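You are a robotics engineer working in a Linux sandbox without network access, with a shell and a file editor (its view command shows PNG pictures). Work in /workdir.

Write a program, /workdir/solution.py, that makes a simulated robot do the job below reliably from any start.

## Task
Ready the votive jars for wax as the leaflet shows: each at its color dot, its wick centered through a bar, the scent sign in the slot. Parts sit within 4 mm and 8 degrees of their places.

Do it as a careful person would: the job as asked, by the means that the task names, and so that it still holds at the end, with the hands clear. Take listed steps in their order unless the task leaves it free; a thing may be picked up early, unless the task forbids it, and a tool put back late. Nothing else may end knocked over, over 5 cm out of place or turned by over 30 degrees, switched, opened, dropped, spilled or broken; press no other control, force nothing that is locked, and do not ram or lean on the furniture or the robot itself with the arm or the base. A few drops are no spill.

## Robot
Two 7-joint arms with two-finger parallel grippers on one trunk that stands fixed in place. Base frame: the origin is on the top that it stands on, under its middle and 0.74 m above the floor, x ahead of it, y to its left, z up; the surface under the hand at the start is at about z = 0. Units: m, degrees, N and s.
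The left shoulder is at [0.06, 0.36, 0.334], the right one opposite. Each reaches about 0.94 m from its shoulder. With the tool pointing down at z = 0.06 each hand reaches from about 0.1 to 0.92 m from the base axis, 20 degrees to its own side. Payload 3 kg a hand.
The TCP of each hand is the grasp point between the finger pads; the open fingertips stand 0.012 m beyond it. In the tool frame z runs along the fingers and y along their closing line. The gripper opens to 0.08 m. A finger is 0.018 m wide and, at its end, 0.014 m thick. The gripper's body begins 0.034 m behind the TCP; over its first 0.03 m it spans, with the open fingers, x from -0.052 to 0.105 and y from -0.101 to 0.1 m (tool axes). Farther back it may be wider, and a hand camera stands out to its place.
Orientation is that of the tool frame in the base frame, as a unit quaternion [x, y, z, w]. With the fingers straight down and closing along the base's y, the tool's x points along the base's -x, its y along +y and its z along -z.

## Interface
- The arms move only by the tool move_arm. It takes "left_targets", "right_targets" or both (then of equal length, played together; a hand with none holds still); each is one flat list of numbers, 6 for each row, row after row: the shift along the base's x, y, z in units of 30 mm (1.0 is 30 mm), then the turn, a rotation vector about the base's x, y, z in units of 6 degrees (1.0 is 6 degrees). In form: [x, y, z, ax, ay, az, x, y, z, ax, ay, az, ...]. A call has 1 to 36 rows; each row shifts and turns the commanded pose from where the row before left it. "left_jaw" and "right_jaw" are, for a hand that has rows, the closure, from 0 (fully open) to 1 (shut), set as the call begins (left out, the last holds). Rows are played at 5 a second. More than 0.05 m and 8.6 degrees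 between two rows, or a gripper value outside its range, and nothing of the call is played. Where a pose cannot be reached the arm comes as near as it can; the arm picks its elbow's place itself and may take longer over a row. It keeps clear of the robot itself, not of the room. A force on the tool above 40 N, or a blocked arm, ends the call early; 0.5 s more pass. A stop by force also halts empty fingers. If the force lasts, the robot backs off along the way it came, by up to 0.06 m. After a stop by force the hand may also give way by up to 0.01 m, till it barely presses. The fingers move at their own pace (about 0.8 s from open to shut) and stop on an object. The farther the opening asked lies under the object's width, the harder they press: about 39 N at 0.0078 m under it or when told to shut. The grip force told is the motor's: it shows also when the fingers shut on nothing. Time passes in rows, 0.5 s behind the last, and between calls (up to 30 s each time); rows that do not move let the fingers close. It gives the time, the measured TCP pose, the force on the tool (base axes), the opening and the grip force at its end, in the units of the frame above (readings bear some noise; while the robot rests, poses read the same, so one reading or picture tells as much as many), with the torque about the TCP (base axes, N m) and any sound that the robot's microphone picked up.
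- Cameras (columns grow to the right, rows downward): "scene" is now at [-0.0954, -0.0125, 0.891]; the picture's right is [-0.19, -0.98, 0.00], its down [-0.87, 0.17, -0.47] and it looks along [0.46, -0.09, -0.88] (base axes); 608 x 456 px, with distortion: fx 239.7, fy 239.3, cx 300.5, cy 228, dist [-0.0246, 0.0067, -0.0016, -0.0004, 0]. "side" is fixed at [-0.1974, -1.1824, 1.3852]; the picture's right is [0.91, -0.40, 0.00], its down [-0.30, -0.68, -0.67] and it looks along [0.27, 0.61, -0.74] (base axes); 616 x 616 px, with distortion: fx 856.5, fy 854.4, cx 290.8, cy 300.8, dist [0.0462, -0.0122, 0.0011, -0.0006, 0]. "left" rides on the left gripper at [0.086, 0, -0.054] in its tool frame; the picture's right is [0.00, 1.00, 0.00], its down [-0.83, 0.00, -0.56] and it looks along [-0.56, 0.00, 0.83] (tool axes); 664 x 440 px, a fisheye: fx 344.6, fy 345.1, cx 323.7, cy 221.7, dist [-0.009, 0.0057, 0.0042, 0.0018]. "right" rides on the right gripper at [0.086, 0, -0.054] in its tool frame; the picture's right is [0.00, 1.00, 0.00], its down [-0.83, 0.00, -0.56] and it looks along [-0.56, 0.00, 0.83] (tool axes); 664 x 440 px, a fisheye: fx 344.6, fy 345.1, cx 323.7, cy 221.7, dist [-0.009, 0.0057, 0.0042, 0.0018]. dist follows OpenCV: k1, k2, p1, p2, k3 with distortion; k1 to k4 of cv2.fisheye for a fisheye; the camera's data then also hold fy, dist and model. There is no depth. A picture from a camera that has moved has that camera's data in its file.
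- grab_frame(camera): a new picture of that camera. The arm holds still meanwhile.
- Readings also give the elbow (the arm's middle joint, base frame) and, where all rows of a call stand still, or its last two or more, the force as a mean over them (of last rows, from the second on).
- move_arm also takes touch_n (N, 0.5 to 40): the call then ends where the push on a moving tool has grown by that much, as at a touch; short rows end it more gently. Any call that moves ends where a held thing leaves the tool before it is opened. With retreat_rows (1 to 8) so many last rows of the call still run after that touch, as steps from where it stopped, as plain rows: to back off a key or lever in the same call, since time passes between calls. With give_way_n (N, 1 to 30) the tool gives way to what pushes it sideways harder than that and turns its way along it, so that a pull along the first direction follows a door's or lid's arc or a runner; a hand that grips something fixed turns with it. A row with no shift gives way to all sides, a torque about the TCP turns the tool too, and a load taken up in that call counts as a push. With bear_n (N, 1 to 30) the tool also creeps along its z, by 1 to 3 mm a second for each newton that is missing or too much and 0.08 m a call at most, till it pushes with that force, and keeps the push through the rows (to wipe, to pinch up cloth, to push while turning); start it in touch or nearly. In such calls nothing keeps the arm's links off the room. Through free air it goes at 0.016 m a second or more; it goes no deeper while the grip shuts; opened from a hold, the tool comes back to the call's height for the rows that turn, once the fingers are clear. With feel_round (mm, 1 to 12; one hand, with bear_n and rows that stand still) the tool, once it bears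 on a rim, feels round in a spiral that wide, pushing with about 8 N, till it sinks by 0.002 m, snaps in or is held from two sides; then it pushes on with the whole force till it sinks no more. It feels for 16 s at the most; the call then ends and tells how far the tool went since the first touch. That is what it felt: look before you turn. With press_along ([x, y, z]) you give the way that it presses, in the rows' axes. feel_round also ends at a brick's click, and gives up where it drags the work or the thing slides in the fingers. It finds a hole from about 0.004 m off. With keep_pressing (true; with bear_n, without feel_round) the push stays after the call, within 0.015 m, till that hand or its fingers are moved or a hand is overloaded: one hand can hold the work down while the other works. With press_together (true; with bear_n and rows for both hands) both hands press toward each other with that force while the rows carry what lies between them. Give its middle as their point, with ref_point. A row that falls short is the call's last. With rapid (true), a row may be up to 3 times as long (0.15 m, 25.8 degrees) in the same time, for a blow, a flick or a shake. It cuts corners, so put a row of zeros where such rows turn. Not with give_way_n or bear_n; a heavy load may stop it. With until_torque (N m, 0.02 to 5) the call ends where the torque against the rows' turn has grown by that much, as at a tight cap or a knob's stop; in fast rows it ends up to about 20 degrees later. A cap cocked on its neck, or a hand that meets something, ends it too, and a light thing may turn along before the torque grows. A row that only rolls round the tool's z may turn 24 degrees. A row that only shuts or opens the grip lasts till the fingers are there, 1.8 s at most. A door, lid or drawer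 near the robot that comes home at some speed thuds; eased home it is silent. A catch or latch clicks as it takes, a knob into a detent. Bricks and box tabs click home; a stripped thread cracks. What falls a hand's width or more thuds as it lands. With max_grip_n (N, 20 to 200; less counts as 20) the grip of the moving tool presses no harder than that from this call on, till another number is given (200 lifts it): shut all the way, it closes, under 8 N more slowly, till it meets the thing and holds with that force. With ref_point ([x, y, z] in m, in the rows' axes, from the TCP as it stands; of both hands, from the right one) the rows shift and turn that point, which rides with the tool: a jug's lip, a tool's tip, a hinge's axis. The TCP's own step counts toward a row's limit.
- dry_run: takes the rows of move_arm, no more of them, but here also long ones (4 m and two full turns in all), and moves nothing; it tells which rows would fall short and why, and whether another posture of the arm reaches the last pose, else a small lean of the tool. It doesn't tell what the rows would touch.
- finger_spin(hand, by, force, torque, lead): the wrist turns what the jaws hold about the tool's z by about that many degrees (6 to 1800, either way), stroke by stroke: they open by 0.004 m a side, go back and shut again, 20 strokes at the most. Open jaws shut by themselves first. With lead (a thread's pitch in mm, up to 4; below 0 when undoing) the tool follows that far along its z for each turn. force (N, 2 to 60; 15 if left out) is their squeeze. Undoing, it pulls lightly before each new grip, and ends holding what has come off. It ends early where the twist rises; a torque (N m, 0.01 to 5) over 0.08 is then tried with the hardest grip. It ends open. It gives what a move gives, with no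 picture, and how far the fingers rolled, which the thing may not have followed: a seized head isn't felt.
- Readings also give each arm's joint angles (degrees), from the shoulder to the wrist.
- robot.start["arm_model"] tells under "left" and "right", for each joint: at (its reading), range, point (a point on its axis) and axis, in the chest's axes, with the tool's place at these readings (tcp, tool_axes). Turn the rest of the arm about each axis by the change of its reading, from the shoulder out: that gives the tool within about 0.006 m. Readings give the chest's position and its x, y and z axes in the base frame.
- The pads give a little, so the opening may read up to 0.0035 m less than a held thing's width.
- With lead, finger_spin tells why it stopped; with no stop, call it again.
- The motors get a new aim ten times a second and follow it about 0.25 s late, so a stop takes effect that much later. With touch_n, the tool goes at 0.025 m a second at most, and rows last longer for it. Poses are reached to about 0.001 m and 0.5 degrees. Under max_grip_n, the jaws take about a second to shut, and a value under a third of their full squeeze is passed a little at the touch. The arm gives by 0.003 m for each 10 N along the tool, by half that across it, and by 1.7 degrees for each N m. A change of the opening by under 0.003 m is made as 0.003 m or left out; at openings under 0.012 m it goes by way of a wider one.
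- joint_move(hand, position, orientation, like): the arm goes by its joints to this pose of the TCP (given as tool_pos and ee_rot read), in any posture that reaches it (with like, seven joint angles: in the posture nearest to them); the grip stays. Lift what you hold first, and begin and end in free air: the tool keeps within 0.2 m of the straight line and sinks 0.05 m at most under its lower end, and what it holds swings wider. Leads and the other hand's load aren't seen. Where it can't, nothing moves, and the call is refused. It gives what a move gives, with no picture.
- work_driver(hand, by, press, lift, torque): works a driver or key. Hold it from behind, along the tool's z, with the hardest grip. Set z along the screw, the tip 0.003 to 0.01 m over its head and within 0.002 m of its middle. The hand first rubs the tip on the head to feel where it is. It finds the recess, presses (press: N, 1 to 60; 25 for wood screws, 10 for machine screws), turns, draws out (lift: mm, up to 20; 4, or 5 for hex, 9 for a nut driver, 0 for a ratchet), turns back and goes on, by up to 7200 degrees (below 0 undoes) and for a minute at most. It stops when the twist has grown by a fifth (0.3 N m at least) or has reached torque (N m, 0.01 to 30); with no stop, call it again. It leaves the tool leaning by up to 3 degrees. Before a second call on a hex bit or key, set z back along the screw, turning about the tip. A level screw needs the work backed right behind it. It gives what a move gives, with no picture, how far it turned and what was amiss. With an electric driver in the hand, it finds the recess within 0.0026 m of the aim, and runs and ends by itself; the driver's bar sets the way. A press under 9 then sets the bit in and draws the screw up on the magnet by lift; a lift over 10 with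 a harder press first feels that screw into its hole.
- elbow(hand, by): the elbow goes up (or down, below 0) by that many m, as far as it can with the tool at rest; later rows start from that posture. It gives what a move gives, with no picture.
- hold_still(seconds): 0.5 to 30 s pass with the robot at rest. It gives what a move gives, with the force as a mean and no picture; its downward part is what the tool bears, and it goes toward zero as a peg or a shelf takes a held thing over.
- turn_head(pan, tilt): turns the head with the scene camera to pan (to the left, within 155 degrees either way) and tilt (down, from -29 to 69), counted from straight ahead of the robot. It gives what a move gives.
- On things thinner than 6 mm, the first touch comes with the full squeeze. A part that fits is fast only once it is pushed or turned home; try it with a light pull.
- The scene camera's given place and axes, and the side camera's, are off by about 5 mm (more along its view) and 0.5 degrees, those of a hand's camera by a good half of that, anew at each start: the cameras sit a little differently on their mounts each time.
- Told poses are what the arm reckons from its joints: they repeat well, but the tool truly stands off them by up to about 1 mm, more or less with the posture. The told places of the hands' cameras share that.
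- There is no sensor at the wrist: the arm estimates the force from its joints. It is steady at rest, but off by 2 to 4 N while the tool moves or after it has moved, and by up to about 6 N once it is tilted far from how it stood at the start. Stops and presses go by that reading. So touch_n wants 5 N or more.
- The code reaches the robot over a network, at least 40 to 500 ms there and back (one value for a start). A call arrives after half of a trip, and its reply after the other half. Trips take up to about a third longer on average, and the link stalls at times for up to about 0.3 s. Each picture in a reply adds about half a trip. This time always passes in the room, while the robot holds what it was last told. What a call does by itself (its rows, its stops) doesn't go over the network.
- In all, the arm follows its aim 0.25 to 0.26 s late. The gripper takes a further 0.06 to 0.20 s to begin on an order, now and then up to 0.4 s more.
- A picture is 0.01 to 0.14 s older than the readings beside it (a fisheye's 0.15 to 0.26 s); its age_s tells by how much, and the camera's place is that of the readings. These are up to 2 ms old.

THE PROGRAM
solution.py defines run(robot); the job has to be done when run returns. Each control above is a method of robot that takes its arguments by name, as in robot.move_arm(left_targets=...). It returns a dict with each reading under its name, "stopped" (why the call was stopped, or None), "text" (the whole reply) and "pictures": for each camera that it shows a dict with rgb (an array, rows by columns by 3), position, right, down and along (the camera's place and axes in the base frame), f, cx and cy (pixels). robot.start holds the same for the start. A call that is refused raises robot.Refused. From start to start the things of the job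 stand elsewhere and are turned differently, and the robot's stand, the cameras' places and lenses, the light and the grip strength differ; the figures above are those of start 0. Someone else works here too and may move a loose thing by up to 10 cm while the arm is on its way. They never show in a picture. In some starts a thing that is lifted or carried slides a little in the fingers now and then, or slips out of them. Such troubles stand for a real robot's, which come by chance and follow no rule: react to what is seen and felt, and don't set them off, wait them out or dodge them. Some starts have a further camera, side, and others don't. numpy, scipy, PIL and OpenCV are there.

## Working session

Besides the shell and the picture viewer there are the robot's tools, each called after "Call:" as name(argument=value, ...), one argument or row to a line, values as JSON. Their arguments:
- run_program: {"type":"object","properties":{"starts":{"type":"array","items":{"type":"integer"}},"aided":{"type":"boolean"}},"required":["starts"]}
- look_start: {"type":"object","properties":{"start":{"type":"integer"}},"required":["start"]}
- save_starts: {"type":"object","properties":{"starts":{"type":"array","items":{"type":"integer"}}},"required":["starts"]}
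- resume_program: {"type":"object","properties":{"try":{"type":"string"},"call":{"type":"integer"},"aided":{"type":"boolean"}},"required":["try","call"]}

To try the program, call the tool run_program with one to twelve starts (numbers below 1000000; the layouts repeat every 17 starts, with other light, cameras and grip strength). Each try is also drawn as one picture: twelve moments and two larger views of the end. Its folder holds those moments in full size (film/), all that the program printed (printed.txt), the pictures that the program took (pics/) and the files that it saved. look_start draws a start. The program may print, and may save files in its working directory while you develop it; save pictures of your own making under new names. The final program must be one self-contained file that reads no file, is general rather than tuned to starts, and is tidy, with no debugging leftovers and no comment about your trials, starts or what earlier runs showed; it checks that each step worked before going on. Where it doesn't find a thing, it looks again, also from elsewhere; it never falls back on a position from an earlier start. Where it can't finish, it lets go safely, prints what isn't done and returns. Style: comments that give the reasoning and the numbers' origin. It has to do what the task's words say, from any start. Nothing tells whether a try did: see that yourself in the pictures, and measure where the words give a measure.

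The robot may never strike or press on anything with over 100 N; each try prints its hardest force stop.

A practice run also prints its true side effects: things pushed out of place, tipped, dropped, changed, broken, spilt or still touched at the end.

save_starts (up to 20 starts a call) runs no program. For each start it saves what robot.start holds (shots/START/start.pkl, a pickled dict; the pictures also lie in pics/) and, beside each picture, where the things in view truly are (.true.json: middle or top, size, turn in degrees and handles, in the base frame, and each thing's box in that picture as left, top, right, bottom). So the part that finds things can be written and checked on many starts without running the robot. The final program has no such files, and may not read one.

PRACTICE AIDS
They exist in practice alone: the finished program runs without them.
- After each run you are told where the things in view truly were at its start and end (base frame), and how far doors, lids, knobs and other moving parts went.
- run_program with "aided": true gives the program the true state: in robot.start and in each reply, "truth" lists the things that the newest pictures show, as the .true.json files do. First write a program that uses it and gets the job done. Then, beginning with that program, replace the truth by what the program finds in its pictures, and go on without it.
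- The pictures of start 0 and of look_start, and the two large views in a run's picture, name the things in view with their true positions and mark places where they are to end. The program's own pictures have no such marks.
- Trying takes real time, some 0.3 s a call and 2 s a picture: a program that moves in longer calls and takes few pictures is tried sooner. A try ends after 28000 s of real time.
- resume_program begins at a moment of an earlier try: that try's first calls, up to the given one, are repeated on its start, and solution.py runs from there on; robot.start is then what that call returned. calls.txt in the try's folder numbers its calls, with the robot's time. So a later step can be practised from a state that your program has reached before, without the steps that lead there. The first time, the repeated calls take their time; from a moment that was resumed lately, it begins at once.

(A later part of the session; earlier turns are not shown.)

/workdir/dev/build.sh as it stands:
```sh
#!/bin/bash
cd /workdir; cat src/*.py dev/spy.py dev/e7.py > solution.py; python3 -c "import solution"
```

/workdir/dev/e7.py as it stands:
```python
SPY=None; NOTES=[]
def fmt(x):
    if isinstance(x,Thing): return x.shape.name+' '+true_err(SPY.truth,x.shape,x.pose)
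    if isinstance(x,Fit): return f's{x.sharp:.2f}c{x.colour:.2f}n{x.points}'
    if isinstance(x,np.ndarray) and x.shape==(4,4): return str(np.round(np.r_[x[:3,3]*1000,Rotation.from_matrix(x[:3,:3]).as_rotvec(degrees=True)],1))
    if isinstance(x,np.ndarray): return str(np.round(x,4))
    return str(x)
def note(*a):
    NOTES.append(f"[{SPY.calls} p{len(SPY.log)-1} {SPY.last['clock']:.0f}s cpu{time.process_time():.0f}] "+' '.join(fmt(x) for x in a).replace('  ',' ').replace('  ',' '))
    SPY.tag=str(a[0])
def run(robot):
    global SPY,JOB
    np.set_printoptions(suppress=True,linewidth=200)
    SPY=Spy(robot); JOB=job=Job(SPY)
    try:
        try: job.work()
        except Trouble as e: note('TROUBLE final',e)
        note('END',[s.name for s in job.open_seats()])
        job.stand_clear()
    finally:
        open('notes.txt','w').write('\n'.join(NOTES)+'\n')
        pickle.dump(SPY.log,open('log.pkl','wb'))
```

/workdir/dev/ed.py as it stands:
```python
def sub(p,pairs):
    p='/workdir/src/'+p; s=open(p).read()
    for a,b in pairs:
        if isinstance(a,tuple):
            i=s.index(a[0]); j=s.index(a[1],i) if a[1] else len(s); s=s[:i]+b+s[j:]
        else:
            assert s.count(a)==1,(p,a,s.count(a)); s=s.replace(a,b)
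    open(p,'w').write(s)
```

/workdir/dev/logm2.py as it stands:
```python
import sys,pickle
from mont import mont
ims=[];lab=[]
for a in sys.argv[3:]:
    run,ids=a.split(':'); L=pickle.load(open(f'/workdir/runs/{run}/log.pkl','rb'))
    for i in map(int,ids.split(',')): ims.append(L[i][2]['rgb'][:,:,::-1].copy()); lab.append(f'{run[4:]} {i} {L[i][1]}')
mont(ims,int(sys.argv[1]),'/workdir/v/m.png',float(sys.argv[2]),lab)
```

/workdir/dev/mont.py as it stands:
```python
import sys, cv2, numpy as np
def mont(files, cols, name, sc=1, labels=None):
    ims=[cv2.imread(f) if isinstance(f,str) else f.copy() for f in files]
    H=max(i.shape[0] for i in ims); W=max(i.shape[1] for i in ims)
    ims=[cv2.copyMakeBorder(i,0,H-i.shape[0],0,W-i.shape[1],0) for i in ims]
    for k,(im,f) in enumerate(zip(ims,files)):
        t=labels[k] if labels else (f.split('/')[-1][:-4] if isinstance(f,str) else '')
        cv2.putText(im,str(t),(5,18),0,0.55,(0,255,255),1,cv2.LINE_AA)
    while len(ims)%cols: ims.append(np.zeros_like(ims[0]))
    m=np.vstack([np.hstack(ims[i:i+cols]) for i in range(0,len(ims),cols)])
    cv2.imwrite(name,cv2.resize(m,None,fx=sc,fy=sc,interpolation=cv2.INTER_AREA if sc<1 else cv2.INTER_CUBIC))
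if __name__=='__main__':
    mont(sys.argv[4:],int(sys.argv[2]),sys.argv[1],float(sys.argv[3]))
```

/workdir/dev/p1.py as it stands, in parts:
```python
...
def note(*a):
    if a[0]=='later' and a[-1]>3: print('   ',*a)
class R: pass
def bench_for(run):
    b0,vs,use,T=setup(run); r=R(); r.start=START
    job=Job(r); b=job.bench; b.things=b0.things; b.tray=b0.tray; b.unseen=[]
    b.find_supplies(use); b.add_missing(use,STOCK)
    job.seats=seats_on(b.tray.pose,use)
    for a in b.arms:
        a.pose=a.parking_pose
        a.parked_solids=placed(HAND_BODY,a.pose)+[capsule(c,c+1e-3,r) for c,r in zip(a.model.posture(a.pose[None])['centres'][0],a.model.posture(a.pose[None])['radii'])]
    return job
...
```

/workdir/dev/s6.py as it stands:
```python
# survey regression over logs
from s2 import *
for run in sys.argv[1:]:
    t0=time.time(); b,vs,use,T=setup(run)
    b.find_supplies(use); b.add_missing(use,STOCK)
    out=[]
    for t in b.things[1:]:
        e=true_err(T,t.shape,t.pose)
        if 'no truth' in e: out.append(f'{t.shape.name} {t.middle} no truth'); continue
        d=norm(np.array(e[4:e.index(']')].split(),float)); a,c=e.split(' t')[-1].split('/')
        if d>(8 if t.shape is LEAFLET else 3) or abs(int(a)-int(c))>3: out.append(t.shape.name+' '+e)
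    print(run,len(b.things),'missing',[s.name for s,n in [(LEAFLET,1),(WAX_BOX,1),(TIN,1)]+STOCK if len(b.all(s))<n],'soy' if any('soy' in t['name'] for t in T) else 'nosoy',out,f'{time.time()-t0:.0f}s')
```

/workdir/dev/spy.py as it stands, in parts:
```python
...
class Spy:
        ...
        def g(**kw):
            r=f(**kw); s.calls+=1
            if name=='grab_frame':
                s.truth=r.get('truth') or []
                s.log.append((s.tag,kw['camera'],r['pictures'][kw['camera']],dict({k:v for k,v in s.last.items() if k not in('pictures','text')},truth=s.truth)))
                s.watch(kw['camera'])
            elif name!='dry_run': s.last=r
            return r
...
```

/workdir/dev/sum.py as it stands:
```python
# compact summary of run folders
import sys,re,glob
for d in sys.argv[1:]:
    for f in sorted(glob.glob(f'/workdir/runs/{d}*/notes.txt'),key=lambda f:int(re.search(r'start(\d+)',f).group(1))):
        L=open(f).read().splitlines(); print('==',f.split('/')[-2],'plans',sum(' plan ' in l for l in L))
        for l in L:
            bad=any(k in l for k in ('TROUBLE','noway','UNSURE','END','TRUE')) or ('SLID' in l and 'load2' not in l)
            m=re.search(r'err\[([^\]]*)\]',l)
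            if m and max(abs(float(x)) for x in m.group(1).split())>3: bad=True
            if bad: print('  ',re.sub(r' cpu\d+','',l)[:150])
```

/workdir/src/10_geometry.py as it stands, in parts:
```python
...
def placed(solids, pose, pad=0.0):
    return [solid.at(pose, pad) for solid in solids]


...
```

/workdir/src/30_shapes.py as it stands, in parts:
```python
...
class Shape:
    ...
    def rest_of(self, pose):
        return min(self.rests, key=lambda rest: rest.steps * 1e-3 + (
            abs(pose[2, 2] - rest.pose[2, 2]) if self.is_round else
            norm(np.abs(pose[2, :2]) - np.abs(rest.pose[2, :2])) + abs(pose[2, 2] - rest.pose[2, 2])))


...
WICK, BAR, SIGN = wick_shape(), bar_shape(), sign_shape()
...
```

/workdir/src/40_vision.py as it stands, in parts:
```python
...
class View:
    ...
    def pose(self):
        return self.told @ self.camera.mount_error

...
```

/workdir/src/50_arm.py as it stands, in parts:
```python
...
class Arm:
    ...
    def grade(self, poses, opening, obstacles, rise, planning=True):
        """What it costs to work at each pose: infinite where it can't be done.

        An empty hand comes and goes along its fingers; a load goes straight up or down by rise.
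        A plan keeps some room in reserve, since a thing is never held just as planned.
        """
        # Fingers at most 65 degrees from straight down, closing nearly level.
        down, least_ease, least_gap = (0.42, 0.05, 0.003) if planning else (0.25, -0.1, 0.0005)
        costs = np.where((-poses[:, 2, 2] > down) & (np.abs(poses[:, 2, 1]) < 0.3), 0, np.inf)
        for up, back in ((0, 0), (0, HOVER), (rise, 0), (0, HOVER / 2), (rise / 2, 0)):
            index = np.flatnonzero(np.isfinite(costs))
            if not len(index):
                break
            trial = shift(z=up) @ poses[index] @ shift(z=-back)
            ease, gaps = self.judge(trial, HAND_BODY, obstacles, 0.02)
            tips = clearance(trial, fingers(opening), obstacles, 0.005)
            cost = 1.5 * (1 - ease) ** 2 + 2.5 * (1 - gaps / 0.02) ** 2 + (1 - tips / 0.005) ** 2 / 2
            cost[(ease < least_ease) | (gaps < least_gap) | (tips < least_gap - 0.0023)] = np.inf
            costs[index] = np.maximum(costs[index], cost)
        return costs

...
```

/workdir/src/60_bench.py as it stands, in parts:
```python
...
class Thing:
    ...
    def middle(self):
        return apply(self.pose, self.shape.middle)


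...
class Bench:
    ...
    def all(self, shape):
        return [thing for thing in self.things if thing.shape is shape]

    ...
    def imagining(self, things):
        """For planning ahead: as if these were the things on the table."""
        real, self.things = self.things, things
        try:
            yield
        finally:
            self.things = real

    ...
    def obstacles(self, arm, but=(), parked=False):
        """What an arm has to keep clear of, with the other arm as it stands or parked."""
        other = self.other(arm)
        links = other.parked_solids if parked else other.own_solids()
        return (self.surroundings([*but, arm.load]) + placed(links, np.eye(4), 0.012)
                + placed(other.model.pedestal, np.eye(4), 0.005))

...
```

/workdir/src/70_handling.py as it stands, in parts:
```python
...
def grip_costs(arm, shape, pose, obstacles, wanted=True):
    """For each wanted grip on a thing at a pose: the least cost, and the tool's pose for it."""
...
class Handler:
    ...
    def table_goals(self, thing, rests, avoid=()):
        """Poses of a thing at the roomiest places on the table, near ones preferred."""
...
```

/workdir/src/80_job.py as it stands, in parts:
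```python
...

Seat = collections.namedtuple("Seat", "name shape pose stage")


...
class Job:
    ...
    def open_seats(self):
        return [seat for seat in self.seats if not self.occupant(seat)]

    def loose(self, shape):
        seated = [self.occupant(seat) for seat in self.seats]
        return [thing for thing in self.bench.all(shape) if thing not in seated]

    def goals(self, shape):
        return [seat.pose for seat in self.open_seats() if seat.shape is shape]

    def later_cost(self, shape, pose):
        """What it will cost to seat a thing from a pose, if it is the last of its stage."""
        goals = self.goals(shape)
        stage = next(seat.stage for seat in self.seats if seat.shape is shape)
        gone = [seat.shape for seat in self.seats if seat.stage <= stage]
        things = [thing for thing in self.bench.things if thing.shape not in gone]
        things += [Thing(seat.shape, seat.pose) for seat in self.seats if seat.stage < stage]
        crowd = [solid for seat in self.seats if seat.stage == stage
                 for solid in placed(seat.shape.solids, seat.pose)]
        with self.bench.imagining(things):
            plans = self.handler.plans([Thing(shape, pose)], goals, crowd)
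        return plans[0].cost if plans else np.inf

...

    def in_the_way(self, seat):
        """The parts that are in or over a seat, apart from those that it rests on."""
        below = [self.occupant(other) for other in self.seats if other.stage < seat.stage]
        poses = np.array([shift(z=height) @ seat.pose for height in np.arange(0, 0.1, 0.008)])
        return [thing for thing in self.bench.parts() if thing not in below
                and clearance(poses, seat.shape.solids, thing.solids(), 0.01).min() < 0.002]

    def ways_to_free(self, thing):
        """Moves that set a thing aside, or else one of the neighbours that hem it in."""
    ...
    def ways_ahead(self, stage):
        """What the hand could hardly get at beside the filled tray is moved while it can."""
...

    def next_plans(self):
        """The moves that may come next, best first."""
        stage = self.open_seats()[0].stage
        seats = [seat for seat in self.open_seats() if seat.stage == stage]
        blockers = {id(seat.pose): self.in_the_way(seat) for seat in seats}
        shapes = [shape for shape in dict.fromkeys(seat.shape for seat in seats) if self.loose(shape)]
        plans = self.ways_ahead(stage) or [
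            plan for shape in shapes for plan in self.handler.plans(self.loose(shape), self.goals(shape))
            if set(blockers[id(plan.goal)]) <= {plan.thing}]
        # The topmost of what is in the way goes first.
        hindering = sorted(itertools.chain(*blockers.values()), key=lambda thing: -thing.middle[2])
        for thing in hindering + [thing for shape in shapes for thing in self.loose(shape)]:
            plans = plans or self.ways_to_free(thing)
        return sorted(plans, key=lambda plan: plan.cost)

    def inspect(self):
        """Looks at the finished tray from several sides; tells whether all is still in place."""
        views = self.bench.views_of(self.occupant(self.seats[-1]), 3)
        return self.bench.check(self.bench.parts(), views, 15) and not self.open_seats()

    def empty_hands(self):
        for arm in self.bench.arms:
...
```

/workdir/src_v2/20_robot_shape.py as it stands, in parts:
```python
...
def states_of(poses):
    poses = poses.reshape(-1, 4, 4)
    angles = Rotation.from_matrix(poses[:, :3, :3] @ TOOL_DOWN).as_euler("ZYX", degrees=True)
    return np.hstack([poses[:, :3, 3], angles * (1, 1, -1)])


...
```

```bash
cd /workdir/dev; sed -i 's/b.add_missing(use,STOCK)/b.add_missing(use)/; s/+STOCK if/+list(STOCK.items()) if/' s6.py p1.py; sed -i "s/if a\[0\]=='later' and a\[-1\]>3/if a[0]=='later'/" p1.py; (python3 s6.py 013_start0 013_start2 013_start3 013_start4 013_start10 008_start1 008_start5 008_start7 008_start8 008_start9 008_start11 008_start12 008_start13 009_start14 > /tmp/s6.txt 2>&1 &) ; OMP_NUM_THREADS=1 python3 p1.py 013_start0 013_start2 008_start12 2>&1 | tail -50; sleep 100; cat /tmp/s6.txt
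```

```text
  wick      3.01 right at [ 0.268 -0.516  0.017] yaw -45 pitch 35 ASIDE [ 0.188 -0.476  0.01 ] 30s
    later wick [ 0.22  -0.508  0.006] inf [np.float64(3.01)]
  wick      3.01 right at [ 0.228 -0.516  0.017] yaw -45 pitch 35 ASIDE [ 0.228 -0.476  0.01 ] 32s
    later wick [ 0.26  -0.508  0.006] inf [np.float64(3.01)]
  wick      3.01 right at [ 0.268 -0.516  0.017] yaw -45 pitch 35 ASIDE [ 0.188 -0.476  0.01 ] 34s
    later wick [ 0.22  -0.508  0.006] inf [np.float64(3.01)]
  wick      3.01 right at [ 0.228 -0.516  0.017] yaw -45 pitch 35 ASIDE [ 0.228 -0.476  0.01 ] 37s
    later wick [ 0.26  -0.508  0.006] inf [np.float64(3.01)]
  wick      3.01 right at [ 0.268 -0.516  0.017] yaw -45 pitch 35 ASIDE [ 0.188 -0.476  0.01 ] 40s
    later wick [ 0.22  -0.508  0.006] inf [np.float64(3.01)]
  wick      3.01 right at [ 0.228 -0.516  0.017] yaw -45 pitch 35 ASIDE [ 0.228 -0.476  0.01 ] 43s
    later wick [ 0.26  -0.508  0.006] inf [np.float64(3.01)]
  wick      3.01 right at [ 0.268 -0.516  0.017] yaw -45 pitch 35 ASIDE [ 0.188 -0.476  0.01 ] 45s
    later wick [ 0.22  -0.508  0.006] inf [np.float64(3.01)]
  wick      3.01 right at [ 0.228 -0.516  0.017] yaw -45 pitch 35 ASIDE [ 0.228 -0.476  0.01 ] 47s
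    later wick [ 0.26  -0.508  0.006] inf [np.float64(3.01)]
  wick      3.01 right at [ 0.268 -0.516  0.017] yaw -45 pitch 35 ASIDE [ 0.188 -0.476  0.01 ] 49s
    later wick [ 0.22  -0.508  0.006] inf [np.float64(3.01)]
  wick      3.01 right at [ 0.228 -0.516  0.017] yaw -45 pitch 35 ASIDE [ 0.228 -0.476  0.01 ] 51s
    later wick [ 0.26  -0.508  0.006] inf [np.float64(3.01)]
  wick      3.01 right at [ 0.268 -0.516  0.017] yaw -45 pitch 35 ASIDE [ 0.188 -0.476  0.01 ] 54s
    later wick [ 0.22  -0.508  0.006] inf [np.float64(3.01)]
  wick      3.01 right at [ 0.228 -0.516  0.017] yaw -45 pitch 35 ASIDE [ 0.228 -0.476  0.01 ] 56s
    later wick [ 0.26  -0.508  0.006] inf [np.float64(3.01)]
  wick      3.01 right at [ 0.268 -0.516  0.017] yaw -45 pitch 35 ASIDE [ 0.188 -0.476  0.01 ] 58s
    later wick [ 0.22  -0.508  0.006] inf [np.float64(3.01)]
  wick      3.01 right at [ 0.228 -0.516  0.017] yaw -45 pitch 35 ASIDE [ 0.228 -0.476  0.01 ] 60s
013_start2 15
  amber jar 0.07 left  at [ 0.185 -0.055  0.051] yaw -75 pitch 15  9s
  green jar 0.28 left  at [0.313 0.145 0.051] yaw -45 pitch 30  10s
  blue jar  0.69 right at [0.222 0.275 0.051] yaw 30 pitch 15  10s
  wick      0.21 right at [ 0.336 -0.511  0.081] yaw -30 pitch 15  16s
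  wick      0.58 left  at [ 0.261 -0.276  0.081] yaw -90 pitch -0  18s
  wick      0.47 left  at [ 0.3   -0.399  0.082] yaw -75 pitch -15  20s
  bar       0.92 left  at [ 0.384 -0.343  0.022] yaw 148 pitch 15  20s
  bar       1.38 right at [ 0.39  -0.407  0.021] yaw -8 pitch 30  21s
  bar       1.08 right at [ 0.41  -0.523  0.02 ] yaw 62 pitch 30  21s
  sign      2.37 right at [ 0.512 -0.364  0.073] yaw 84 pitch 15  21s
008_start12 13
    later sign [0.54  0.02  0.038] 3.05 []
  green jar 0.28 left  at [0.375 0.554 0.049] yaw 30 pitch 30  10s
  amber jar 0.28 left  at [0.284 0.528 0.05 ] yaw 30 pitch 30  11s
  blue jar  0.62 left  at [0.165 0.523 0.051] yaw 45 pitch 45  11s
  wick      0.20 left  at [ 0.156 -0.057  0.08 ] yaw -75 pitch 15  15s
  wick      0.31 left  at [0.22  0.067 0.081] yaw -60 pitch 15  19s
  wick      0.88 right at [0.14  0.056 0.08 ] yaw -165 pitch -15  20s
  bar       1.04 left  at [ 0.354 -0.027  0.021] yaw -24 pitch 15  21s
  bar       1.87 right at [ 0.449 -0.058  0.02 ] yaw 156 pitch 30  21s
  bar       2.37 left  at [0.3   0.066 0.02 ] yaw -174 pitch 30  21s
  sign      3.45 right at [ 0.532 -0.01   0.072] yaw 75 pitch -0  22s
013_start0 14 missing ['wax box'] soy ['oil tin [ 0.701 -0.622  0.054] no truth'] 34s
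013_start2 15 missing [] soy ['oil tin [ 0.698 -0.622  0.055] no truth'] 37s
013_start3 15 missing [] soy [] 37s
013_start4 15 missing [] soy [] 33s
013_start10 15 missing [] nosoy ['wax box [0.691 0.681 0.069] no truth', 'bar err[ 0.6 -2.1  0.8] y0.3 t0/11'] 40s
008_start1 13 missing ['wax box', 'oil tin'] soy ['wick err[-2.8  0.7 -1.7] t0/0'] 11s
008_start5 13 missing ['wax box', 'oil tin'] soy ['amber jar err[-4.7  0.2 -0.2] t0/0', 'green jar err[-4.9 -0.1 -0.2] t0/0', 'blue jar err[-5.1 -0.4 -0.6] t0/0', 'sign block err[-3.7 -0.2  0.6] y0.4 t0/0', 'sign err[-3.7 -0.2 -0.1] y0.0 t1/0', 'bar err[-3.7 -0.2 -0.2] y0.4 t0/0', 'bar err[-3.3 -0.8  0.8] y-0.1 t0/0', 'wick err[-4.1 -0.1 -1.1] t0/0', 'wick err[-4.1 -0.2 -0.6] t0/0', 'wick err[-3.9 -0.2 -0.5] t0/0'] 15s
008_start7 13 missing ['wax box', 'oil tin'] soy ['amber jar err[-2.5  2.   0.3] t0/0', 'blue jar err[-2.   2.3 -0.4] t0/0', 'sign err[-1.8 -2.5 -1. ] y0.5 t0/0', 'bar err[-2.2 -2.9 -0.9] y0.4 t0/0', 'bar err[-1.5 -2.9 -0. ] y-0.2 t0/0', 'bar err[-2.  -3.8  1.2] y-1.1 t0/0', 'wick err[-3.2 -0.3 -2.6] t0/0', 'wick err[-2.  -2.4 -2.6] t0/0', 'wick err[-1.5 -3.1 -1.4] t0/0'] 24s
Traceback (most recent call last):
  File "/workdir/dev/s6.py", line 4, in <module>
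    t0=time.time(); b,vs,use,T=setup(run)
                               ~~~~~^^^^^
  File "/workdir/dev/s2.py", line 12, in setup
    vs,cams=views_of(run,first=(0,8) if newer else (0,7) if new else (2,6)); vs=vs[:16 if newer else 14]; T=truth_of(vs)
            ~~~~~~~~^^^^^^^^^^^^^^^^^^^^^^^^^^^^^^^^^^^^^^^^^^^^^^^^^^^^^^^
  File "/workdir/dev/off.py", line 10, in views_of
    L=pickle.load(open(f'/workdir/runs/{run}/log.pkl','rb')); cams={h:Camera() for h in HANDS}; out=[None]*len(L)
                  ~~~~^^^^^^^^^^^^^^^^^^^^^^^^^^^^^^^^^^^^^
FileNotFoundError: [Errno 2] No such file or directory: '/workdir/runs/008_start8/log.pkl'
```

```bash
cd /workdir/dev; grep -n "plan wick\|later wick\|TROUBLE" ../runs/013_start0/notes.txt | cut -c1-170; cat > p4.py <<'E'
from p1 import *
job=bench_for(sys.argv[1]); b=job.bench; h=job.handler
w=[t for t in b.all(WICK) if t.pose[2,2]<.5][0]; print(w.pose)
for arm in b.arms:
    c,P=grip_costs(arm,WICK,w.pose,b.obstacles(arm,[w],parked=True))
    for i in np.flatnonzero(np.isfinite(c)):
        s=states_of(P[i])[0]; g=WICK.grips[i]
        if abs(s[4])>20: print(arm.hand,round(c[i],2),round(g.cost,2),s[3:5].round(),g.pose[:3,3].round(3), states_of(g.pose)[0,4].round())
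E
python3 p4.py 013_start0
```

```text
1:[68 p14 79s cpu32] later wick [ 0.2149 -0.2817 0.045 ] 0.42
2:[68 p14 79s cpu35] later wick [ 0.3188 -0.4045 0.0458] 0.59
3:[68 p14 79s cpu35] later wick [ 0.1942 -0.4011 0.0065] inf
4:[68 p14 79s cpu50] plan wick 0.79 left [ 0.3188 -0.4045 0.0818 -104.9594 -30.0121 0.0775] -> [ 0.16 -0.1479 0. ]
16:[92 p19 145s cpu52] later wick [ 0.1957 -0.4004 0.007 ] 4.9
54:[161 p34 254s cpu75] plan wick 0.69 right [ 0.3191 -0.4042 0.0812 -15.0122 30.0412 0.0281] -> [ 0.3498 -0.2204 0.018 ]
70:[197 p42 305s cpu79] plan wick 0.86 left [ 0.2147 -0.2816 0.0819 -149.9875 -14.9961 0.019 ] -> [ 0.3498 -0.1204 0.018 ]
83:[224 p47 348s cpu82] plan wick 5.61 right [ 0.2089 -0.4046 0.0169 -17.7688 45.3396 -0.146 ] -> [ 0.1483 -0.4762 0.01 ]
88:[238 p50 370s cpu83] TROUBLE the wick can't be brought to its place as it is held
89:[238 p50 370s cpu84] plan wick 3.42 right [ 0.2259 -0.4103 0.024 -18.5783 44.9551 0.0782] -> [ 0.3498 -0.0204 0.018 ]
94:[259 p54 397s cpu86] plan wick 5.29 right [ 0.2354 -0.4133 0.0158 -18.2584 35.3552 -0.0111] -> [ 0.3498 -0.0204 0.018 ]
106:[289 p60 444s cpu88] plan wick 0.21 right [ 0.3649 -0.0372 0.0997 32.0709 7.5338 -10.4237] -> [ 0.3498 -0.0204 0.018 ]
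108:[294 p61 453s cpu90] plan wick 0.21 right [ 0.3728 -0.0393 0.1007 78.4917 1.0669 -14.666 ] -> [ 0.3498 -0.0204 0.018 ]
110:[299 p62 458s cpu91] plan wick 0.24 right [ 0.3786 -0.0407 0.1003 108.1799 -9.8692 -13.7821] -> [ 0.3498 -0.0204 0.018 ]
113:[308 p64 467s cpu92] plan wick 0.24 right [ 0.3833 -0.0463 0.0995 106.8495 -17.2088 -17.8397] -> [ 0.3498 -0.0204 0.018 ]
117:[320 p66 482s cpu92] TROUBLE the fingers shut to 0 mm on the wick
[[-0.091  0.319  0.943  0.152]
 [ 0.033  0.948 -0.317 -0.387]
 [-0.995  0.003 -0.097  0.01 ]
 [ 0.     0.     0.     1.   ]]
```

```bash
cd /workdir/dev; python3 - <<'E'
from ed import sub
sub('50_arm.py',[
(("        # Fingers at most 65 degrees","        for up, back in"),'''        # Fingers at most 80 degrees from straight down, closing nearly level.
        down, least_ease, least_gap = (0.17, 0.05, 0.003) if planning else (0.07, -0.1, 0.0005)
        costs = np.where((-poses[:, 2, 2] > down) & (np.abs(poses[:, 2, 1]) < 0.3), 0, np.inf)
'''),
])
sub('80_job.py',[
(("    def later_cost(self","    def in_the_way"),'''    def ways_to_seat(self, things, crowd=()):
        """What has fallen over is better stood up first, to be taken anew with a surer grip."""
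        shape = things[0].shape
        return sorted((plan._replace(cost=plan.cost + RIGHTING * shape.rest_of(plan.thing.pose).steps)
                       for plan in self.handler.plans(things, self.goals(shape), crowd)),
                      key=lambda plan: plan.cost)

    def ways_to_rest(self, thing, steps, avoid=()):
        """Moves to a free place on the table, to lie so many regrips from the usual way."""
        rests = [rest for rest in thing.shape.rests if rest.steps == steps]
        return self.handler.plans([thing], self.handler.table_goals(thing, rests, avoid))

    def later_cost(self, shape, pose):
        """What it will cost to seat a thing from a pose, if it is the last of its stage."""
        stage = next(seat.stage for seat in self.seats if seat.shape is shape)
        gone = [seat.shape for seat in self.seats if seat.stage <= stage]
        things = [thing for thing in self.bench.things if thing.shape not in gone]
        things += [Thing(seat.shape, seat.pose) for seat in self.seats if seat.stage < stage]
        crowd = [solid for seat in self.seats if seat.stage == stage
                 for solid in placed(seat.shape.solids, seat.pose)]
        with self.bench.imagining(things):
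            plans = self.ways_to_seat([Thing(shape, pose)], crowd)
        return plans[0].cost if plans else np.inf

    def onward_cost(self, thing, pose):
        """What it will cost to go on with a thing that has been set aside to a pose."""
        shape, steps = thing.shape, thing.shape.rest_of(pose).steps
        with self.bench.imagining([each for each in self.bench.things if each is not thing]):
            plans = self.ways_to_rest(Thing(shape, pose), steps - 1) if steps else []
            return plans[0].cost + steps if plans else self.later_cost(shape, pose)

    def ways_aside(self, thing, avoid=()):
        """Moves to a free place on the table that bring a thing nearer to its seat."""
        for steps in range(thing.shape.rest_of(thing.pose).steps + 1):
            plans, onward = self.ways_to_rest(thing, steps, avoid), {}
            for plan in plans:
                # Planning onward is slow, so it ends once there are a few good places.
                if id(plan.goal) not in onward and np.isfinite([*onward.values()]).sum() < 4:
                    onward[id(plan.goal)] = self.onward_cost(thing, plan.goal)
            plans = [plan._replace(cost=plan.cost + onward[id(plan.goal)]) for plan in plans
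                     if np.isfinite(onward.get(id(plan.goal), np.inf))]
            if plans:
                return sorted(plans, key=lambda plan: plan.cost)
        return []

'''),
('''    def goals(self, shape):
        return [seat.pose for seat in self.open_seats() if seat.shape is shape]
''','''    def goals(self, shape):
        """The open seats for a shape or, while none is open, all of them."""
        return ([seat.pose for seat in self.open_seats() if seat.shape is shape]
                or [seat.pose for seat in self.seats if seat.shape is shape])
'''),
(("    def next_plans(self","    def inspect"),'''    def next_plans(self):
        """The moves that may come next, best first."""
        stage = self.open_seats()[0].stage
        seats = [seat for seat in self.open_seats() if seat.stage == stage]
        blockers = {id(seat.pose): self.in_the_way(seat) for seat in seats}
        kinds = [self.loose(shape) for shape in dict.fromkeys(seat.shape for seat in seats)]
        plans = self.ways_ahead(stage)
        if plans:
            return plans
        plans = [plan for things in kinds if things for plan in self.ways_to_seat(things)
                 if set(blockers[id(plan.goal)]) <= {plan.thing}]
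        if plans and min(plan.cost for plan in plans) > RIGHTING:
            plans += [plan for thing in itertools.chain(*kinds)
                      if thing.shape.rest_of(thing.pose).steps for plan in self.ways_aside(thing)]
        # The topmost of what is in the way goes first.
        hindering = sorted(itertools.chain(*blockers.values()), key=lambda thing: -thing.middle[2])
        for thing in itertools.chain(hindering, *kinds):
            plans = plans or self.ways_to_free(thing)
        return sorted(plans, key=lambda plan: plan.cost)

'''),
("\nSeat = collections","RIGHTING = 4                            # a cost; an easy move costs under 1, a tight one about 3\n\nSeat = collections"),
])
E
OMP_NUM_THREADS=1 python3 p1.py 013_start0 2>&1 | tail -30 & OMP_NUM_THREADS=1 python3 p1.py 013_start10 2>&1 | tail -14; wait
```

```text
013_start10 15
  green jar 0.15 left  at [0.393 0.569 0.049] yaw 30 pitch 15  10s
  blue jar  0.28 left  at [0.199 0.578 0.049] yaw 60 pitch 30  11s
  amber jar 0.65 left  at [0.241 0.398 0.051] yaw 15 pitch 45  11s
  wick      0.20 left  at [ 0.241 -0.153  0.082] yaw -75 pitch 15  15s
  wick      0.20 left  at [ 0.23  -0.012  0.082] yaw -60 pitch 15  19s
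  wick      0.53 left  at [0.13  0.008 0.082] yaw -15 pitch 15  20s
  bar       0.75 left  at [ 0.441 -0.216  0.023] yaw -161 pitch 15  21s
  bar       0.80 left  at [ 0.353 -0.064  0.02 ] yaw -19 pitch 15  21s
  bar       1.61 left  at [ 0.315 -0.003  0.02 ] yaw -167 pitch 30  21s
  sign      2.41 right at [ 0.477 -0.066  0.073] yaw 69 pitch 15  22s
013_start0 14
    later wick [ 0.194 -0.401  0.006] inf [np.float64(0.78)]
  wick      0.78 left  at [ 0.319 -0.405  0.082] yaw -105 pitch -30 ASIDE [ 0.16  -0.148  0.   ] 18s
    later wick [ 0.194 -0.401  0.006] inf [np.float64(11.94)]
  wick      11.94 right at [ 0.207 -0.406  0.016] yaw -18 pitch 46 ASIDE [ 0.148 -0.06   0.01 ] 27s
    later wick [ 0.18  -0.028  0.006] inf [np.float64(5.63)]
  wick      5.63 left  at [ 0.186 -0.022  0.016] yaw -135 pitch -25 ASIDE [0.18  0.012 0.   ] 38s
  green jar 0.07 left  at [0.487 0.253 0.052] yaw -15 pitch 15  43s
  amber jar 0.07 left  at [0.437 0.101 0.051] yaw -30 pitch 15  43s
  blue jar  0.32 left  at [0.238 0.131 0.051] yaw -45 pitch 30  44s
  wick      0.18 left  at [ 0.215 -0.282  0.081] yaw -105 pitch 0  48s
  wick      0.20 left  at [ 0.16  -0.148  0.081] yaw -75 pitch 15  51s
  wick      0.21 left  at [0.18  0.012 0.081] yaw -45 pitch 15  52s
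  bar       1.16 right at [ 0.442 -0.508  0.022] yaw 6 pitch 15  53s
  bar       0.98 right at [ 0.497 -0.46   0.02 ] yaw -48 pitch 15  53s
  bar       1.01 right at [ 0.398 -0.346  0.021] yaw -16 pitch 30  54s
  sign      2.11 right at [ 0.551 -0.291  0.073] yaw 85 pitch 15  54s
```

```bash
cd /workdir/dev; ./build.sh
```

```text
(no output)
```

Call:
run_program(
  starts=[0,2,4],
  aided=true,
)

```text
start 0: the program ran to its end; ended at 1749 s after 941 calls; force stops 0; side effects: none; picture: runs/014_start0/film.png
truly, at the start (base frame, m): amber votive jar middle [0.437, 0.102, 0.031], turned -127.0 degrees; tabbed wick middle [0.215, -0.281, 0.045], turned -99.0 degrees; wick bar middle [0.391, -0.345, 0.007], turned -16.0 degrees; green votive jar middle [0.487, 0.253, 0.031], turned -95.0 degrees; tabbed wick middle [0.319, -0.404, 0.045], turned -128.0 degrees; wick bar middle [0.471, -0.432, 0.007], turned -48.0 degrees; blue votive jar middle [0.238, 0.131, 0.031], turned -57.0 degrees; tabbed wick middle [0.195, -0.4, 0.006], turned -110.0 degrees; wick bar middle [0.438, -0.507, 0.007], turned 6.0 degrees; scent sign middle [0.548, -0.323, 0.038], turned -95.0 degrees; leaflet middle [0.64, 0.004, 0.133], turned -87.0 degrees; sign block middle [0.548, -0.323, 0.013], turned -95.0 degrees; scent oil tin middle [0.699, -0.62, 0.055], turned 0.0 degrees
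truly, at the end (base frame, m): amber votive jar middle [0.437, 0.102, 0.031], turned -127.0 degrees; tabbed wick middle [0.215, -0.281, 0.045], turned -99.0 degrees; wick bar middle [0.391, -0.345, 0.007], turned -16.0 degrees; green votive jar middle [0.487, 0.253, 0.031], turned -95.0 degrees; tabbed wick middle [0.159, -0.15, 0.045], turned -172.0 degrees; wick bar middle [0.471, -0.432, 0.007], turned -48.0 degrees; blue votive jar middle [0.238, 0.131, 0.031], turned -57.0 degrees; tabbed wick middle [0.179, -0.028, 0.006], turned -47.0 degrees; wick bar middle [0.438, -0.507, 0.007], turned 6.0 degrees; scent sign middle [0.548, -0.323, 0.038], turned -95.0 degrees

start 2: the program ran to its end; ended at 554 s after 374 calls; force stops 0; side effects: none; picture: runs/014_start2/film.png
truly, at the start (base frame, m): amber votive jar middle [0.186, -0.054, 0.031], turned 157.0 degrees; tabbed wick middle [0.301, -0.397, 0.045], turned -78.0 degrees; wick bar middle [0.387, -0.343, 0.007], turned 148.0 degrees; green votive jar middle [0.314, 0.146, 0.031], turned -28.0 degrees; tabbed wick middle [0.262, -0.275, 0.045], turned -93.0 degrees; wick bar middle [0.384, -0.405, 0.007], turned -8.0 degrees; blue votive jar middle [0.223, 0.276, 0.031], turned 103.0 degrees; tabbed wick middle [0.337, -0.509, 0.045], turned -98.0 degrees; wick bar middle [0.407, -0.526, 0.007], turned 62.0 degrees; scent sign middle [0.509, -0.395, 0.038], turned -96.0 degrees; leaflet middle [0.644, -0.032, 0.133], turned -91.0 degrees; sign block middle [0.509, -0.395, 0.013], turned -96.0 degrees; scent oil tin middle [0.699, -0.62, 0.055], turned 0.0 degrees; soy wax box middle [0.689, 0.38, 0.07], turned -84.0 degrees
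truly, at the end (base frame, m): amber votive jar middle [0.349, -0.021, 0.041], turned 156.0 degrees; tabbed wick middle [0.35, -0.021, 0.063], turned -67.0 degrees; wick bar middle [0.35, -0.02, 0.075], turned 180.0 degrees; green votive jar middle [0.349, -0.121, 0.041], turned -29.0 degrees; tabbed wick middle [0.349, -0.12, 0.063], turned -93.0 degrees; wick bar middle [0.349, -0.121, 0.075], turned 0.0 degrees; blue votive jar middle [0.349, -0.22, 0.041], turned 73.0 degrees; tabbed wick middle [0.349, -0.22, 0.063], turned -82.0 degrees; wick bar middle [0.348, -0.22, 0.075], turned 180.0 degrees; scent sign middle [0.407, -0.119, 0.04], turned -90.0 degrees

start 4: the program ran to its end; ended at 921 s after 575 calls; force stops 0; side effects: none; picture: runs/014_start4/film.png
truly, at the start (base frame, m): amber votive jar middle [0.233, 0.163, 0.031], turned -153.0 degrees; tabbed wick middle [0.229, -0.251, 0.045], turned -54.0 degrees; wick bar middle [0.354, -0.253, 0.007], turned -5.0 degrees; green votive jar middle [0.441, 0.281, 0.031], turned -145.0 degrees; tabbed wick middle [0.171, -0.226, 0.045], turned -71.0 degrees; wick bar middle [0.332, -0.348, 0.007], turned 12.0 degrees; blue votive jar middle [0.257, 0.293, 0.031], turned -28.0 degrees; tabbed wick middle [0.331, -0.397, 0.045], turned -124.0 degrees; wick bar middle [0.547, -0.39, 0.007], turned 177.0 degrees; scent sign middle [0.463, -0.292, 0.038], turned -88.0 degrees; leaflet middle [0.595, 0.003, 0.133], turned -98.0 degrees; sign block middle [0.463, -0.292, 0.013], turned -88.0 degrees; scent oil tin middle [0.699, -0.52, 0.055], turned 0.0 degrees
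truly, at the end (base frame, m): amber votive jar middle [0.349, 0.079, 0.041], turned -152.0 degrees; tabbed wick middle [0.349, 0.08, 0.063], turned -52.0 degrees; wick bar middle [0.35, -0.021, 0.075], turned 0.0 degrees; green votive jar middle [0.349, -0.02, 0.041], turned -146.0 degrees; tabbed wick middle [0.349, -0.12, 0.063], turned -84.0 degrees; wick bar middle [0.349, 0.08, 0.075], turned 0.0 degrees; blue votive jar middle [0.349, -0.12, 0.041], turned -13.0 degrees; tabbed wick middle [0.349, -0.02, 0.063], turned -112.0 degrees; wick bar middle [0.35, -0.12, 0.075], turned -180.0 degrees; scent sign middle [0.407, -0.019, 0.04], turned -90.0 degrees
```

```bash
cd /workdir; python3 dev/sum.py 014 | awk '{k=$0; sub(/^ *\[[^]]*\]/,"",k); if(c[substr(k,1,25)]++<6) print}' | head -70; echo; sed 's/ cpu[0-9]*//' runs/014_start0/notes.txt | cut -c1-150 | grep -v "down.*None" | sed -n 12,40p
```

```text
== 014_start0 plans 36
   [84 p18 128s] load wick err[ 1.6 -0.7 1.9] t2/1 s0.89c0.37n45 SLID [-1.7 -0.2 -1.3 -0.1 2.3 0.1] 0.0029
   [124 p25 207s] refit wick err[0.5 0.9 1.1] t0/0 s0.72c-0.10n53 UNSURE
   [146 p30 250s] refit wick err[ 0.3 -1.2 -0.3] t0/0 s0.74c-0.06n53 UNSURE
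   [171 p36 298s] refit wick err[-0.5 -2. -0.4] t95/96 s0.42c-0.03n31 s0.39c0.49n31 UNSURE
   [197 p42 345s] refit wick err[ 0. -1.6 0. ] t95/96 s0.42c-0.06n33 s0.45c0.44n33 UNSURE
   [223 p48 392s] refit wick err[-0.1 -2. 0.1] t95/96 s0.55c-0.03n33 UNSURE
   [246 p53 435s] refit wick err[ 0.9 -2.3 -0. ] t0/0 s0.58c-0.01n53 UNSURE
   [268 p58 480s] refit wick err[ 0.6 -4.4 -0.6] t0/0 s0.60c0.04n53 s0.77c-0.10n53 
   [271 p59 484s] refit wick err[-0.2 -2.1 -0.5] t95/96 s0.44c-0.22n34 s0.37c0.30n27 UNSURE
   [294 p64 528s] refit wick err[ 0.4 -4.6 -0.4] t0/0 s0.79c-0.06n53 
   [297 p65 532s] refit wick err[-0.2 -1.7 0.2] t95/96 s0.53c-0.12n34 UNSURE
   [320 p70 576s] refit wick err[ 0.4 -4.6 -0.7] t0/0 s0.77c-0.16n53 
   [323 p71 580s] refit wick err[ 0.3 -1.3 0.2] t95/96 s0.48c-0.08n33 s0.35c0.44n31 UNSURE
   [346 p76 624s] refit wick err[ 0.4 -4.6 -0.7] t0/0 s0.68c-0.10n53 UNSURE
   [371 p82 673s] refit wick err[ 0.2 -1.5 0. ] t95/96 s0.48c-0.07n33 s0.58c0.03n33 UNSURE
   [394 p87 716s] refit wick err[-0.7 -1.1 -0.5] t0/0 s0.68c0.15n53 UNSURE
   [419 p93 766s] refit wick err[-0.6 -2.2 -1. ] t95/96 s0.52c-0.14n33 s0.62c0.03n32 UNSURE
   [442 p98 809s] refit wick err[-1.9 -3. -0.3] t0/0 s0.68c0.14n53 UNSURE
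   [464 p103 853s] refit wick err[-3.3 -8.9 -1.7] t1/0 s0.66c0.13n53 s0.70c0.31n53 
   [467 p104 857s] refit wick err[-0.1 -1.8 -0.2] t95/96 s0.38c-0.06n32 s0.34c0.40n29 UNSURE
   [490 p109 900s] refit wick err[-3. -8.8 -1.5] t1/0 s0.68c0.30n53 
   [493 p110 904s] refit wick err[ 0. -1.8 -0.2] t95/96 s0.47c-0.05n32 s0.43c0.34n28 UNSURE
   [516 p115 947s] refit wick err[-2.7 -8.5 -1.4] t1/0 s0.68c0.25n53 
   [519 p116 951s] refit wick err[ 0.1 -1.7 -0.1] t95/96 s0.48c-0.06n33 s0.39c0.41n31 UNSURE
   [542 p121 994s] refit wick err[-2.5 -8.3 -1.2] t1/0 s0.66c0.23n53 
   [545 p122 998s] refit wick err[ 0.2 -1.7 0. ] t95/96 s0.53c0.01n32 s0.44c0.49n32 UNSURE
   [568 p127 1040s] refit wick err[-2.5 -8.3 -1.2] t1/0 s0.64c0.20n53 UNSURE
   [590 p132 1084s] refit wick err[-0. -1.2 -0.4] t0/0 s0.66c0.15n53 UNSURE
   [615 p138 1132s] refit wick err[ 0.1 -1.7 -0.2] t95/96 s0.42c-0.02n33 s0.35c0.45n31 UNSURE
   [638 p143 1174s] refit wick err[ 1.1 -2.2 -0.2] t0/0 s0.75c-0.04n53 UNSURE
   [660 p148 1219s] refit wick err[ 0.2 -1.1 -0.2] t0/0 s0.75c-0.06n53 UNSURE
   [685 p154 1270s] refit wick err[-0.6 -2.4 -0.8] t95/96 s0.51c0.02n35 UNSURE
   [708 p159 1314s] refit wick err[ 0.6 -3.5 -0.2] t0/0 s0.60c0.10n53 s0.79c-0.05n53 
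   [711 p160 1318s] refit wick err[ 0.1 -1.6 -0.2] t95/96 s0.45c-0.02n33 s0.40c0.34n30 UNSURE
   [734 p165 1361s] refit wick err[ 0.8 -3.8 -0.5] t0/0 s0.79c-0.06n53 
   [737 p166 1365s] refit wick err[ 0.2 -1.5 -0.1] t95/96 s0.45c-0.16n31 s0.40c0.31n30 UNSURE
   [760 p171 1408s] refit wick err[ 0.5 -4.1 -0.5] t0/0 s0.77c-0.05n53 
   [763 p172 1412s] refit wick err[ 0.2 -1.6 0.1] t95/96 s0.42c0.05n36 UNSURE
   [789 p178 1459s] refit wick err[ 0. -1.9 -0.4] t95/96 s0.42c-0.15n31 s0.45c0.36n29 UNSURE
   [812 p183 1502s] refit wick err[-1.6 -2.3 -0.3] t1/0 s0.66c0.18n53 UNSURE
   [834 p188 1548s] refit wick err[-0.1 -1.1 -0.1] t1/0 s0.74c-0.04n53 UNSURE
   [859 p194 1596s] refit wick err[-0.2 -1.8 -0.5] t95/96 s0.52c-0.17n33 UNSURE
   [885 p200 1644s] refit wick err[ 0.1 -1.6 -0.4] t95/96 s0.52c-0.01n33 UNSURE
   [911 p206 1693s] refit wick err[ 0.2 -1.4 -0.1] t95/96 s0.44c0.01n32 s0.37c0.43n30 UNSURE
   [937 p212 1741s] refit wick err[ 0.4 -1.3 -0.2] t95/96 s0.42c-0.14n31 s0.55c-0.08n31 UNSURE
   [937 p212 1741s] TROUBLE final too many moves were needed
   [937 p212 1741s] END ['amber jar at its dot', 'green jar at its dot', 'blue jar at its dot', 'wick in the amber jar', 'wick in the green jar', 'wick i
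== 014_start2 plans 11
   [138 p29 205s] TRUE slide blue [-1.3 -2.7 -1.8] tilt 0 at [ 0.349 -0.222 0.061]
   [204 p42 310s] refit wick err[-0.3 -0.9 0.3] t0/0 s0.62c-0.02n55 UNSURE
   [248 p51 380s] refit wick err[-1.3 0.1 0.8] t0/0 s1.00c0.80n5 UNSURE
   [372 p78 549s] END []
== 014_start4 plans 17
   [77 p16 122s] refit green jar err[ 66.7 -27.7 0.9] t0/0 s0.02c0.00n115 UNSURE
   [94 p20 144s] refit green jar err[ 66.7 -27.7 0.9] t0/0 s0.07c0.00n474 UNSURE
   [226 p47 351s] refit wick err[ 0.5 -0. -0.6] t0/0 s0.58c-0.01n55 UNSURE
   [270 p56 423s] refit wick err[0.4 1.3 1. ] t0/0 s1.00c1.00n6 UNSURE
   [350 p73 548s] TROUBLE the left hand ended 159 mm and 4 degrees off its goal (stopped in row 7 (left hand): the held thing left the tool; the commande
   [368 p77 575s] refit bar err[-10.5 23.3 -2. ] y-32.2 t0/90 s0.20c-0.08n156 s0.44c0.13n222 UNSURE
   [409 p85 657s] TROUBLE the left hand ended 29 mm and 8 degrees off its goal (stopped in row 32 (left hand): the held thing left the tool; the commande
   [428 p89 684s] refit bar err[-67.5 2.7 -9. ] y13.8 t90/90 s0.02c-0.01n193 s0.14c0.01n204 UNSURE
   [545 p112 874s] refit wick err[ 0.2 0.9 -0.6] t0/0 s0.49c0.23n41 UNSURE
   [573 p119 913s] END []

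[68 p14 79s] later wick [ 0.1945 -0.4009 0.0062] inf [np.float64(0.79)]
[68 p14 79s] plan wick 0.79 left [ 0.3189 -0.4045 0.0814 -104.9912 -30.0519 0.0288] -> [ 0.16 -0.1482 0. ]
[73 p15 113s] refit wick err[ 0. -0.1 0.4] t0/0 s0.59c0.44n56 
[73 p15 113s] refit bar err[0.6 0.9 0.2] y0.7 t0/0 s0.99c0.50n70 
[73 p15 113s] refit bar err[-0.5 1.9 1. ] y-0.1 t0/0 s0.99c0.74n68 
[73 p15 113s] refit wick err[-0.2 -1. 0. ] t95/96 s0.89c0.55n57 
[76 p16 117s] refit wick err[ 0.6 -0.7 0.2] t0/0 s0.75c0.06n55 
[77 p16 120s] held [-0.9 -0. 0.4 -0. -0.1 -0. ] 0.0029
[80 p17 123s] load wick err[ 1.2 -0.7 -0.2] t0/0 s0.69c0.18n45 [ 0. -0.2 0.4 0.2 -0. -0.1] 0.0029
[84 p18 128s] held? s0.73c0.27n45 1.55 s0.89c0.37n45 1.84
[84 p18 128s] load wick err[ 1.6 -0.7 1.9] t2/1 s0.89c0.37n45 SLID [-1.7 -0.2 -1.3 -0.1 2.3 0.1] 0.0029
[87 p18 133s] down [0.7 0. 2.1] stopped in row 3 (left hand): the force on the too [0.2, 1.2, -0.5]
[92 p19 138s] refit wick err[ 0.9 -0.7 -0.3] t0/0 s0.89c0.39n55 
[92 p19 138s] later wick [ 0.1948 -0.401 0.006 ] inf [np.float64(11.92)]
[92 p19 138s] plan wick 11.92 right [ 0.2078 -0.4053 0.0162 -18.3183 45.4707 -0.0872] -> [ 0.1483 -0.0599 0.01 ]
[99 p20 159s] refit wick err[-0.4 0.4 0.1] t95/96 s0.89c0.65n56 
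[99 p20 159s] refit wick err[0.5 0.9 1.1] t0/0 s1.00c0.97n45 
[102 p21 163s] refit wick err[0.2 0.3 0.3] t95/96 s0.94c0.63n48 
[103 p21 166s] held [ 1.4 0. -0. -0. 0.3 0. ] 0.0018
[106 p22 169s] load wick err[-0. 0.4 1.1] t95/96 s0.94c0.51n36 [-0.5 0. -0.3 0.2 -0.3 -0.2] 0.0018
[110 p23 176s] load wick err[ 0.3 -0.2 0.8] t95/97 s0.94c0.46n36 [ 0.1 0.2 0. -0.1 0.1 0.2] 0.002
[110 p23 176s] tray s0.00c0.00n0 [0. 0. 0.]
[113 p23 180s] down [0.3 0.2 0.4] stopped in row 3 (right hand): the force on the to [-2.5, -1.5, 3.9]
[117 p24 184s] refit wick err[-0.1 -0.4 -0. ] t95/96 s0.93c0.63n56 
[117 p24 184s] later wick [ 0.1789 -0.0284 0.006 ] inf [np.float64(5.56)]
[117 p24 184s] plan wick 5.56 left [ 0.1847 -0.0227 0.0165 -135.9843 -25.3535 -0.0977] -> [0.18 0.0118 0. ]
[124 p25 207s] refit wick err[-0. -1.7 -0.3] t95/96 s0.83c0.69n58 
[124 p25 207s] refit wick err[0.5 0.9 1.1] t0/0 s0.72c-0.10n53 UNSURE
[141 p29 235s] refit bar err[ 1.5 -0.2 -0.5] y0.1 t0/0 s0.89c0.73n144 
```

```bash
cd /workdir/dev; python3 logm2.py 3 0.75 014_start0:25,36,59 014_start2:42 014_start4:47,112
```

```text
(no output)
```

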